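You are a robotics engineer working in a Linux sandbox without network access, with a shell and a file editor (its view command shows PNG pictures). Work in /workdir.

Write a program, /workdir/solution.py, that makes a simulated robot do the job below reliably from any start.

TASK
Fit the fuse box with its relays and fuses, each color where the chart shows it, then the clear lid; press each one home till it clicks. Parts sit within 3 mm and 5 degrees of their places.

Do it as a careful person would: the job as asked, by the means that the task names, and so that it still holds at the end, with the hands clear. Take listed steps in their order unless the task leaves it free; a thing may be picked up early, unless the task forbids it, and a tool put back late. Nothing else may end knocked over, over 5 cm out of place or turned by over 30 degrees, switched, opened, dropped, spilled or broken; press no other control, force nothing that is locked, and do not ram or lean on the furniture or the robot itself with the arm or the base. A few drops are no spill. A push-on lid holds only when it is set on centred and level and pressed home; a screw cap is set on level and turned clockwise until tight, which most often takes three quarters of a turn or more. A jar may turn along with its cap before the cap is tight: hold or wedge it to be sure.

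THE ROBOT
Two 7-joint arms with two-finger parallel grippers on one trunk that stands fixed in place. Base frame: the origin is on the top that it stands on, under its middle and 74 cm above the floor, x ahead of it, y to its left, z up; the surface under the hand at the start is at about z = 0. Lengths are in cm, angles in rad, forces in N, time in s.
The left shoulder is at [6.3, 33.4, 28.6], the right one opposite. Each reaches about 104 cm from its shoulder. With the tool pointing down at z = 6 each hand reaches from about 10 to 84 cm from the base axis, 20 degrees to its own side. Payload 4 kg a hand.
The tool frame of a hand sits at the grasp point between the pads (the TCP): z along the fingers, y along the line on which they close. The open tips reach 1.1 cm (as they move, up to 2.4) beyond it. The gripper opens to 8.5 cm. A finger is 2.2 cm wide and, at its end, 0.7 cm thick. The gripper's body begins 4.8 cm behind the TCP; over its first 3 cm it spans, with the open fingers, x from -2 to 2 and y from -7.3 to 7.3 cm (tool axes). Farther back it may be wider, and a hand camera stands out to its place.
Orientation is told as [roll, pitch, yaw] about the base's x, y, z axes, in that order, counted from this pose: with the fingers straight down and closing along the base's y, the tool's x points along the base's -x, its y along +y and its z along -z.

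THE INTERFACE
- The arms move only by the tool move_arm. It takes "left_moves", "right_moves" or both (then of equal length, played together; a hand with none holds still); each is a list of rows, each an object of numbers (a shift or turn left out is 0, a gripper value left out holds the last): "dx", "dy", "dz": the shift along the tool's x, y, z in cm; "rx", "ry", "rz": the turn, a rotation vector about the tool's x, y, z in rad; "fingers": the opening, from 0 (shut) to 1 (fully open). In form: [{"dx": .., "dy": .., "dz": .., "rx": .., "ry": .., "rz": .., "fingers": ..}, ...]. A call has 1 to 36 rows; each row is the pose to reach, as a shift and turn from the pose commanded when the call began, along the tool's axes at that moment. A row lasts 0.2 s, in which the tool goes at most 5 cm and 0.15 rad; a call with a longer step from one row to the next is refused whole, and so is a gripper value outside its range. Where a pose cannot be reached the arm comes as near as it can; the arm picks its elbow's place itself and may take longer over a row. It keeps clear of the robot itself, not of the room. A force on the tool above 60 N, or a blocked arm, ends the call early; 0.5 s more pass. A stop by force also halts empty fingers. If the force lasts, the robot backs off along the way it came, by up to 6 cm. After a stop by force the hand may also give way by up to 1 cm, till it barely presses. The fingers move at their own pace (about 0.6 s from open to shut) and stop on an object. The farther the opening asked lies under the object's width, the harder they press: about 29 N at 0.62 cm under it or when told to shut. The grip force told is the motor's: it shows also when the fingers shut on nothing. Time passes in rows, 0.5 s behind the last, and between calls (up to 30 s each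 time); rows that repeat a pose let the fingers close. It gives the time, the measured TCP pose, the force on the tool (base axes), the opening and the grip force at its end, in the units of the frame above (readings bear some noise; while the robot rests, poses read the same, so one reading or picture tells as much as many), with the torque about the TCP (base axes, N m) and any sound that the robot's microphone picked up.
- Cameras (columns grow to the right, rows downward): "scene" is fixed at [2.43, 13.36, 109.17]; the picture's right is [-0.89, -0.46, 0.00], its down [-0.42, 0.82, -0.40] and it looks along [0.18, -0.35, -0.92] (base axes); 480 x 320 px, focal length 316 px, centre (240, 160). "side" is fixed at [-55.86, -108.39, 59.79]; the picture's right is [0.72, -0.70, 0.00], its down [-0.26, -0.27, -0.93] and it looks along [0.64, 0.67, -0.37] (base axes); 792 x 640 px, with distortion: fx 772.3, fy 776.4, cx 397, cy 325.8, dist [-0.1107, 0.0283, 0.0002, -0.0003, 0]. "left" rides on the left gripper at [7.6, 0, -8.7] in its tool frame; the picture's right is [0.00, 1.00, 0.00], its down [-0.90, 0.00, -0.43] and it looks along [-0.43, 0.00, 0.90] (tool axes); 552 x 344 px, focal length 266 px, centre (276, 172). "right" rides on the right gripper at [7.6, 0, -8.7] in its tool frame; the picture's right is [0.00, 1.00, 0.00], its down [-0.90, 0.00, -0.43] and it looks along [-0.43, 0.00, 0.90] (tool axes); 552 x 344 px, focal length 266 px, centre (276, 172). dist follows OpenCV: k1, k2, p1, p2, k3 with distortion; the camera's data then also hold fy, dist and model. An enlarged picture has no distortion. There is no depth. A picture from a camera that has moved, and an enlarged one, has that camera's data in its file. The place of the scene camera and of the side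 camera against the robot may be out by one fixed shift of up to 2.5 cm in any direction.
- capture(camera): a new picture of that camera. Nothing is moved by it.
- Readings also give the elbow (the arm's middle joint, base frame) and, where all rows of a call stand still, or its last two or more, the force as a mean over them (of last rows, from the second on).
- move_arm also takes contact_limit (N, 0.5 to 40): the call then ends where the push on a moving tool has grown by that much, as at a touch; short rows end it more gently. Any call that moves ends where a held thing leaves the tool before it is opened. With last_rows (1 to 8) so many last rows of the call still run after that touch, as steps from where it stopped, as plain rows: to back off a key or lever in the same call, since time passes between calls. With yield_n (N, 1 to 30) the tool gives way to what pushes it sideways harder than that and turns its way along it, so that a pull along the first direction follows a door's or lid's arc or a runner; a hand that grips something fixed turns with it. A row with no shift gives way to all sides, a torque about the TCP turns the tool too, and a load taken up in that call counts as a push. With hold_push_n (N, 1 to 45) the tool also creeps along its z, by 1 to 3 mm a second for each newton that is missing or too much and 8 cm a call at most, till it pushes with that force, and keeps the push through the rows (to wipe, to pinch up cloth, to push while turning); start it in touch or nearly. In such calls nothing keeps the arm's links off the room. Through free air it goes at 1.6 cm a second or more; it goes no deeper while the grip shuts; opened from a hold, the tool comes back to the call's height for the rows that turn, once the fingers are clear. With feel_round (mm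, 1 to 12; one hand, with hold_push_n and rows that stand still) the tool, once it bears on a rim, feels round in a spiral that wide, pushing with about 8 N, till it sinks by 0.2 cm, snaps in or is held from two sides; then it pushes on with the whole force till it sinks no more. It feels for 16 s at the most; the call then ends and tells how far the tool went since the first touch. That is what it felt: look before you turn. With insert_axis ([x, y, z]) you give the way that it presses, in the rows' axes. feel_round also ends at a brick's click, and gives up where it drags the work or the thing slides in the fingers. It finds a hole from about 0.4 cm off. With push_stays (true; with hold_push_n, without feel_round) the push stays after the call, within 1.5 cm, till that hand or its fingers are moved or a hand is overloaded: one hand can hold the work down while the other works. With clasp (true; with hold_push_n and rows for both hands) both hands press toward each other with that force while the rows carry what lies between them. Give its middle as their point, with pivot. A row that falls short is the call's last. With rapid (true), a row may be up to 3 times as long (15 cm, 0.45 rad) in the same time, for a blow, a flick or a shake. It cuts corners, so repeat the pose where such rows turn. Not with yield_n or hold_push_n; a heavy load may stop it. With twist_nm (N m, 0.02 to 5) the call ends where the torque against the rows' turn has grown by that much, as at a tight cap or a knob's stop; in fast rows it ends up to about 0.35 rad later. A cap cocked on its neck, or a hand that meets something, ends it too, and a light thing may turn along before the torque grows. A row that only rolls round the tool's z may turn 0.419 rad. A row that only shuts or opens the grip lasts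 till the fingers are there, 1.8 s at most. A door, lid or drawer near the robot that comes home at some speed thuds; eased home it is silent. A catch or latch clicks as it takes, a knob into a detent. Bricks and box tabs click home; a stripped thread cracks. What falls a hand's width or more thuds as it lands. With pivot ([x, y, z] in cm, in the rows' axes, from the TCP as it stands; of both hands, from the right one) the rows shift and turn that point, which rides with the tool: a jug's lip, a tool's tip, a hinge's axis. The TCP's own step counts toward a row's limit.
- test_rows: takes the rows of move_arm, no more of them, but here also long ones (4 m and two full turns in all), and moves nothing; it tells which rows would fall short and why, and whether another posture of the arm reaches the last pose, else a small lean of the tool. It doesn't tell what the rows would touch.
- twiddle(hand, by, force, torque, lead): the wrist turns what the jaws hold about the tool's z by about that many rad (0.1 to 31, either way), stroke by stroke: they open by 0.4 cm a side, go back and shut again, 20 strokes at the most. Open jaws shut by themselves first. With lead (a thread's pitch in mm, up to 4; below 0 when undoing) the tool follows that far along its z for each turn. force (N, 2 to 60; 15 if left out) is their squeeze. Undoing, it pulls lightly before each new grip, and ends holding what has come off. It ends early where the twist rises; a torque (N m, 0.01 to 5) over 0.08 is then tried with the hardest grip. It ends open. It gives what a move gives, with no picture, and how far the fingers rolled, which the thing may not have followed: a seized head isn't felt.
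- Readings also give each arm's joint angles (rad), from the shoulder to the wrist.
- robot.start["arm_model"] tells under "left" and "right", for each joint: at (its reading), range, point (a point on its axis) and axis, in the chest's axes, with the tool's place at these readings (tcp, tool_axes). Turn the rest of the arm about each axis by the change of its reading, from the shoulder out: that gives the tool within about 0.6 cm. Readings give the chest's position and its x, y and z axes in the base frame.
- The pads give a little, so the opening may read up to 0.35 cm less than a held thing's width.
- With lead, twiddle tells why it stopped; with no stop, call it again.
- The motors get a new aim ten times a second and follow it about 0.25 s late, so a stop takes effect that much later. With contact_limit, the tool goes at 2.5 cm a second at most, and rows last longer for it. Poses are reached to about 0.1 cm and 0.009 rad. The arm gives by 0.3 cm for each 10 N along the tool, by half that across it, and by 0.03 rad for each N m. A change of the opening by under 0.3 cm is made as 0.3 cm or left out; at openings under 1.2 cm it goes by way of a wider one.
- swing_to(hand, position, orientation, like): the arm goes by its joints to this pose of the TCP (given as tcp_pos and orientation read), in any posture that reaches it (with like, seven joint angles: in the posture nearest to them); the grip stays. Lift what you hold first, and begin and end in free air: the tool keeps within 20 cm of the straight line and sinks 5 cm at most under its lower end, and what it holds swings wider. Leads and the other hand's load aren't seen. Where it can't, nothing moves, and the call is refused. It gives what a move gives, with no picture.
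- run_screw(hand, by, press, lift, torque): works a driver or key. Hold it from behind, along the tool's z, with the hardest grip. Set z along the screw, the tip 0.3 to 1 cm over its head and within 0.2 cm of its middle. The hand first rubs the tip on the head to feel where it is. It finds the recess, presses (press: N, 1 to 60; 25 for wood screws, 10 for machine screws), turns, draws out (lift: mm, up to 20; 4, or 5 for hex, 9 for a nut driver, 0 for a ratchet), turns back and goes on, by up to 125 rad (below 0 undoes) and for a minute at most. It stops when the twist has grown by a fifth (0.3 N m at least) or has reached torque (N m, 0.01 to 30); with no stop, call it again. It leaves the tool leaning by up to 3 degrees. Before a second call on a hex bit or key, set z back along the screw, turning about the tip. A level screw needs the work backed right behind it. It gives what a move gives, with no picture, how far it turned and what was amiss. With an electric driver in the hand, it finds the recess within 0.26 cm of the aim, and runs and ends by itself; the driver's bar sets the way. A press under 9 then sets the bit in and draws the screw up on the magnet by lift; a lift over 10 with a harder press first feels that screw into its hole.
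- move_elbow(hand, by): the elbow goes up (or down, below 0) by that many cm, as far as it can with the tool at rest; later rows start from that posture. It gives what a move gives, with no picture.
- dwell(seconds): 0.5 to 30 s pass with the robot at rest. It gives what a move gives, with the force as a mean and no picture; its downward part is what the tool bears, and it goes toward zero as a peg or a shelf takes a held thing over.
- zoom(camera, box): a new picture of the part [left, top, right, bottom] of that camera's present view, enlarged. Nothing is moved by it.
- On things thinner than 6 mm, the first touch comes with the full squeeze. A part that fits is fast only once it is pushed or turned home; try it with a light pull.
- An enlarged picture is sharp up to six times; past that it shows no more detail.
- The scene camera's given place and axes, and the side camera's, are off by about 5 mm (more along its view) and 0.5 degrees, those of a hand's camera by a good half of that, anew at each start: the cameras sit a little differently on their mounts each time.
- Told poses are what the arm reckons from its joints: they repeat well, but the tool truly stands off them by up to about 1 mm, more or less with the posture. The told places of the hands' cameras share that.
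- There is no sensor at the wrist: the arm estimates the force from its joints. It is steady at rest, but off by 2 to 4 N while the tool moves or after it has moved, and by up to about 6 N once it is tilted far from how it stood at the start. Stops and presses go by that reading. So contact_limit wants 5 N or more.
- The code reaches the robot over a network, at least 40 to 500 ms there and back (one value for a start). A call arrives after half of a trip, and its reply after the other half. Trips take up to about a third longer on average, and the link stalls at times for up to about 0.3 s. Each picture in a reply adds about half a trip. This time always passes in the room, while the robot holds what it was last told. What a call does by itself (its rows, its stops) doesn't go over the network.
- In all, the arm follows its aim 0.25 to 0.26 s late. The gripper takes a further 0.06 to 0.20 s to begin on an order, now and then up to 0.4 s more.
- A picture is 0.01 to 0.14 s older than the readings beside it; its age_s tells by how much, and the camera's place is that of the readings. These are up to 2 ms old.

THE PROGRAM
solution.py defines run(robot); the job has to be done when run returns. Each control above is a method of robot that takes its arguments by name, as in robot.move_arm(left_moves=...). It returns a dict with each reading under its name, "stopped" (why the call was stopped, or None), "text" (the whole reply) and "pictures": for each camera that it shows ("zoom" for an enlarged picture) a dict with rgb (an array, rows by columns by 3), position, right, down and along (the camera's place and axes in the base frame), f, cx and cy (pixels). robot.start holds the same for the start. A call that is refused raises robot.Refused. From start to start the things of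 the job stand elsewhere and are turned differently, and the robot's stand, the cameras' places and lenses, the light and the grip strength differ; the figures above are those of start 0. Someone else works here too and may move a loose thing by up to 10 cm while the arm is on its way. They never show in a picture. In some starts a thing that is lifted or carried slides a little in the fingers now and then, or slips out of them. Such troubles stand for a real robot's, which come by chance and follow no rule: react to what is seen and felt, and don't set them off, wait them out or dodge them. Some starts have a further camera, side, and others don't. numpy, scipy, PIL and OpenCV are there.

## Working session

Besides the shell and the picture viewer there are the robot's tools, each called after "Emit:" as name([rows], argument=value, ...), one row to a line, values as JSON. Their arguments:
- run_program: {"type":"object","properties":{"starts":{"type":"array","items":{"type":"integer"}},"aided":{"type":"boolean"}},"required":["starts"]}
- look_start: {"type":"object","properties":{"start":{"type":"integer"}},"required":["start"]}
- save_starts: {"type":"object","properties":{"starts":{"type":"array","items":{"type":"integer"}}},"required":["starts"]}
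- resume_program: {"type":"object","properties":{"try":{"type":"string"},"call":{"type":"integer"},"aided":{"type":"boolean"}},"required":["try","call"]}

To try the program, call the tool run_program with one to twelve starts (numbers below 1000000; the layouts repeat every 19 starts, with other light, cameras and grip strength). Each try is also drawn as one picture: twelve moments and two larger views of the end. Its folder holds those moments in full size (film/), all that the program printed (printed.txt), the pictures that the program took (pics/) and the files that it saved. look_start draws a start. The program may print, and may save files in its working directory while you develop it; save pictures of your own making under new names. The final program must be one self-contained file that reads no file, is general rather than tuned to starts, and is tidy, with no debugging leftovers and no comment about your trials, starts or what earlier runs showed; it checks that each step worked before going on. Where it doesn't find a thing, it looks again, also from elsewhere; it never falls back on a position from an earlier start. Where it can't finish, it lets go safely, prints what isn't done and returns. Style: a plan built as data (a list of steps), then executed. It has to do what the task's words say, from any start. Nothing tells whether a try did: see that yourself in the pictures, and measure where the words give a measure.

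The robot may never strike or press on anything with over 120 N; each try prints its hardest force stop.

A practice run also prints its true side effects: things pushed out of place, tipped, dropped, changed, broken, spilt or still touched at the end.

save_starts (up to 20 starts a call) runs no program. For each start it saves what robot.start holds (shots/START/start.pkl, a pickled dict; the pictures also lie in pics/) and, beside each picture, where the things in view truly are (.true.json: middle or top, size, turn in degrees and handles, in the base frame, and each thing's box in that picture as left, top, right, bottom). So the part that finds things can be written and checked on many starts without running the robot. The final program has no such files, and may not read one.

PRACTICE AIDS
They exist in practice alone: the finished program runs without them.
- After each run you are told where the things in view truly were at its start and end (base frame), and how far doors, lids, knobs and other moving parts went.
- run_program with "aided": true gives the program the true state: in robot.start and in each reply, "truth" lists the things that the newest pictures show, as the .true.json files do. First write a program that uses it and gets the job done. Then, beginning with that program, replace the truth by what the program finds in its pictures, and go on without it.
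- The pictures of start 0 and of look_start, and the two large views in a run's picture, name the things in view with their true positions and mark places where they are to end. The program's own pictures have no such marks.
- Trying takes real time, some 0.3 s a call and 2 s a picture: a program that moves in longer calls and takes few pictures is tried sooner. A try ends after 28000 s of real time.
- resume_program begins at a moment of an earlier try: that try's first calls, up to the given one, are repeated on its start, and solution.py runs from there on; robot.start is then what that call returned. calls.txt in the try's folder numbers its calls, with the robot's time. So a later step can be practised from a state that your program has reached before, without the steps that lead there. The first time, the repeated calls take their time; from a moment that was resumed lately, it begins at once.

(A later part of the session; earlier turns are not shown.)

View /workdir/pics/b.png

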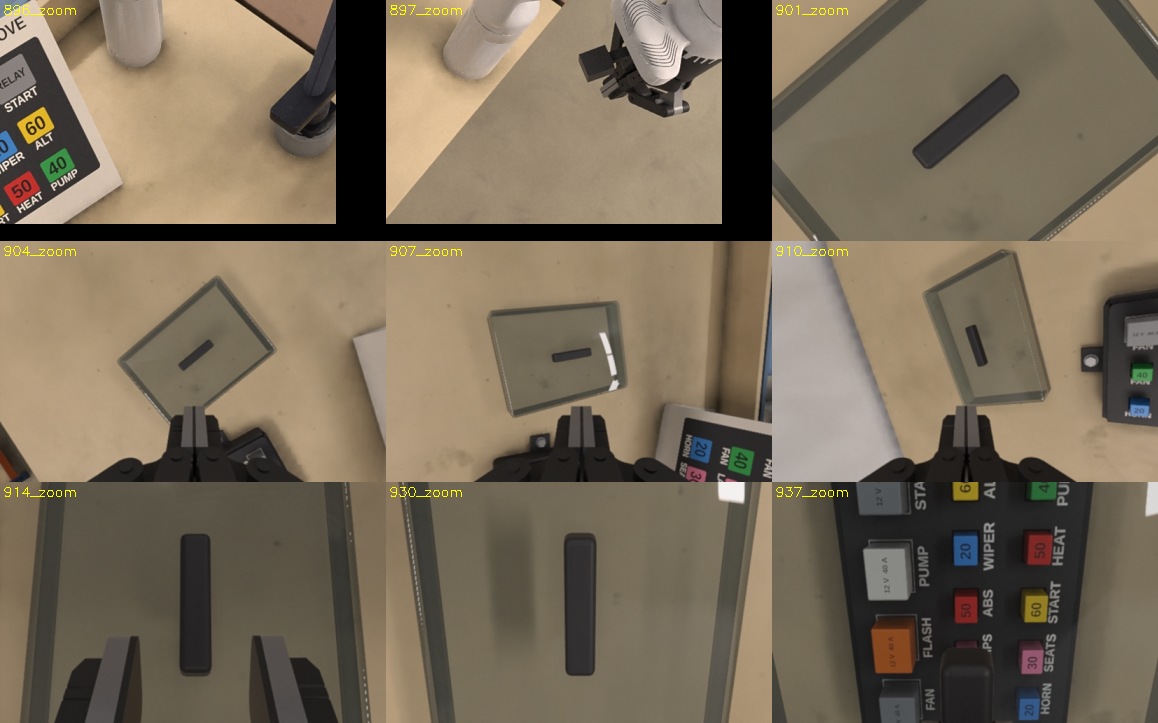

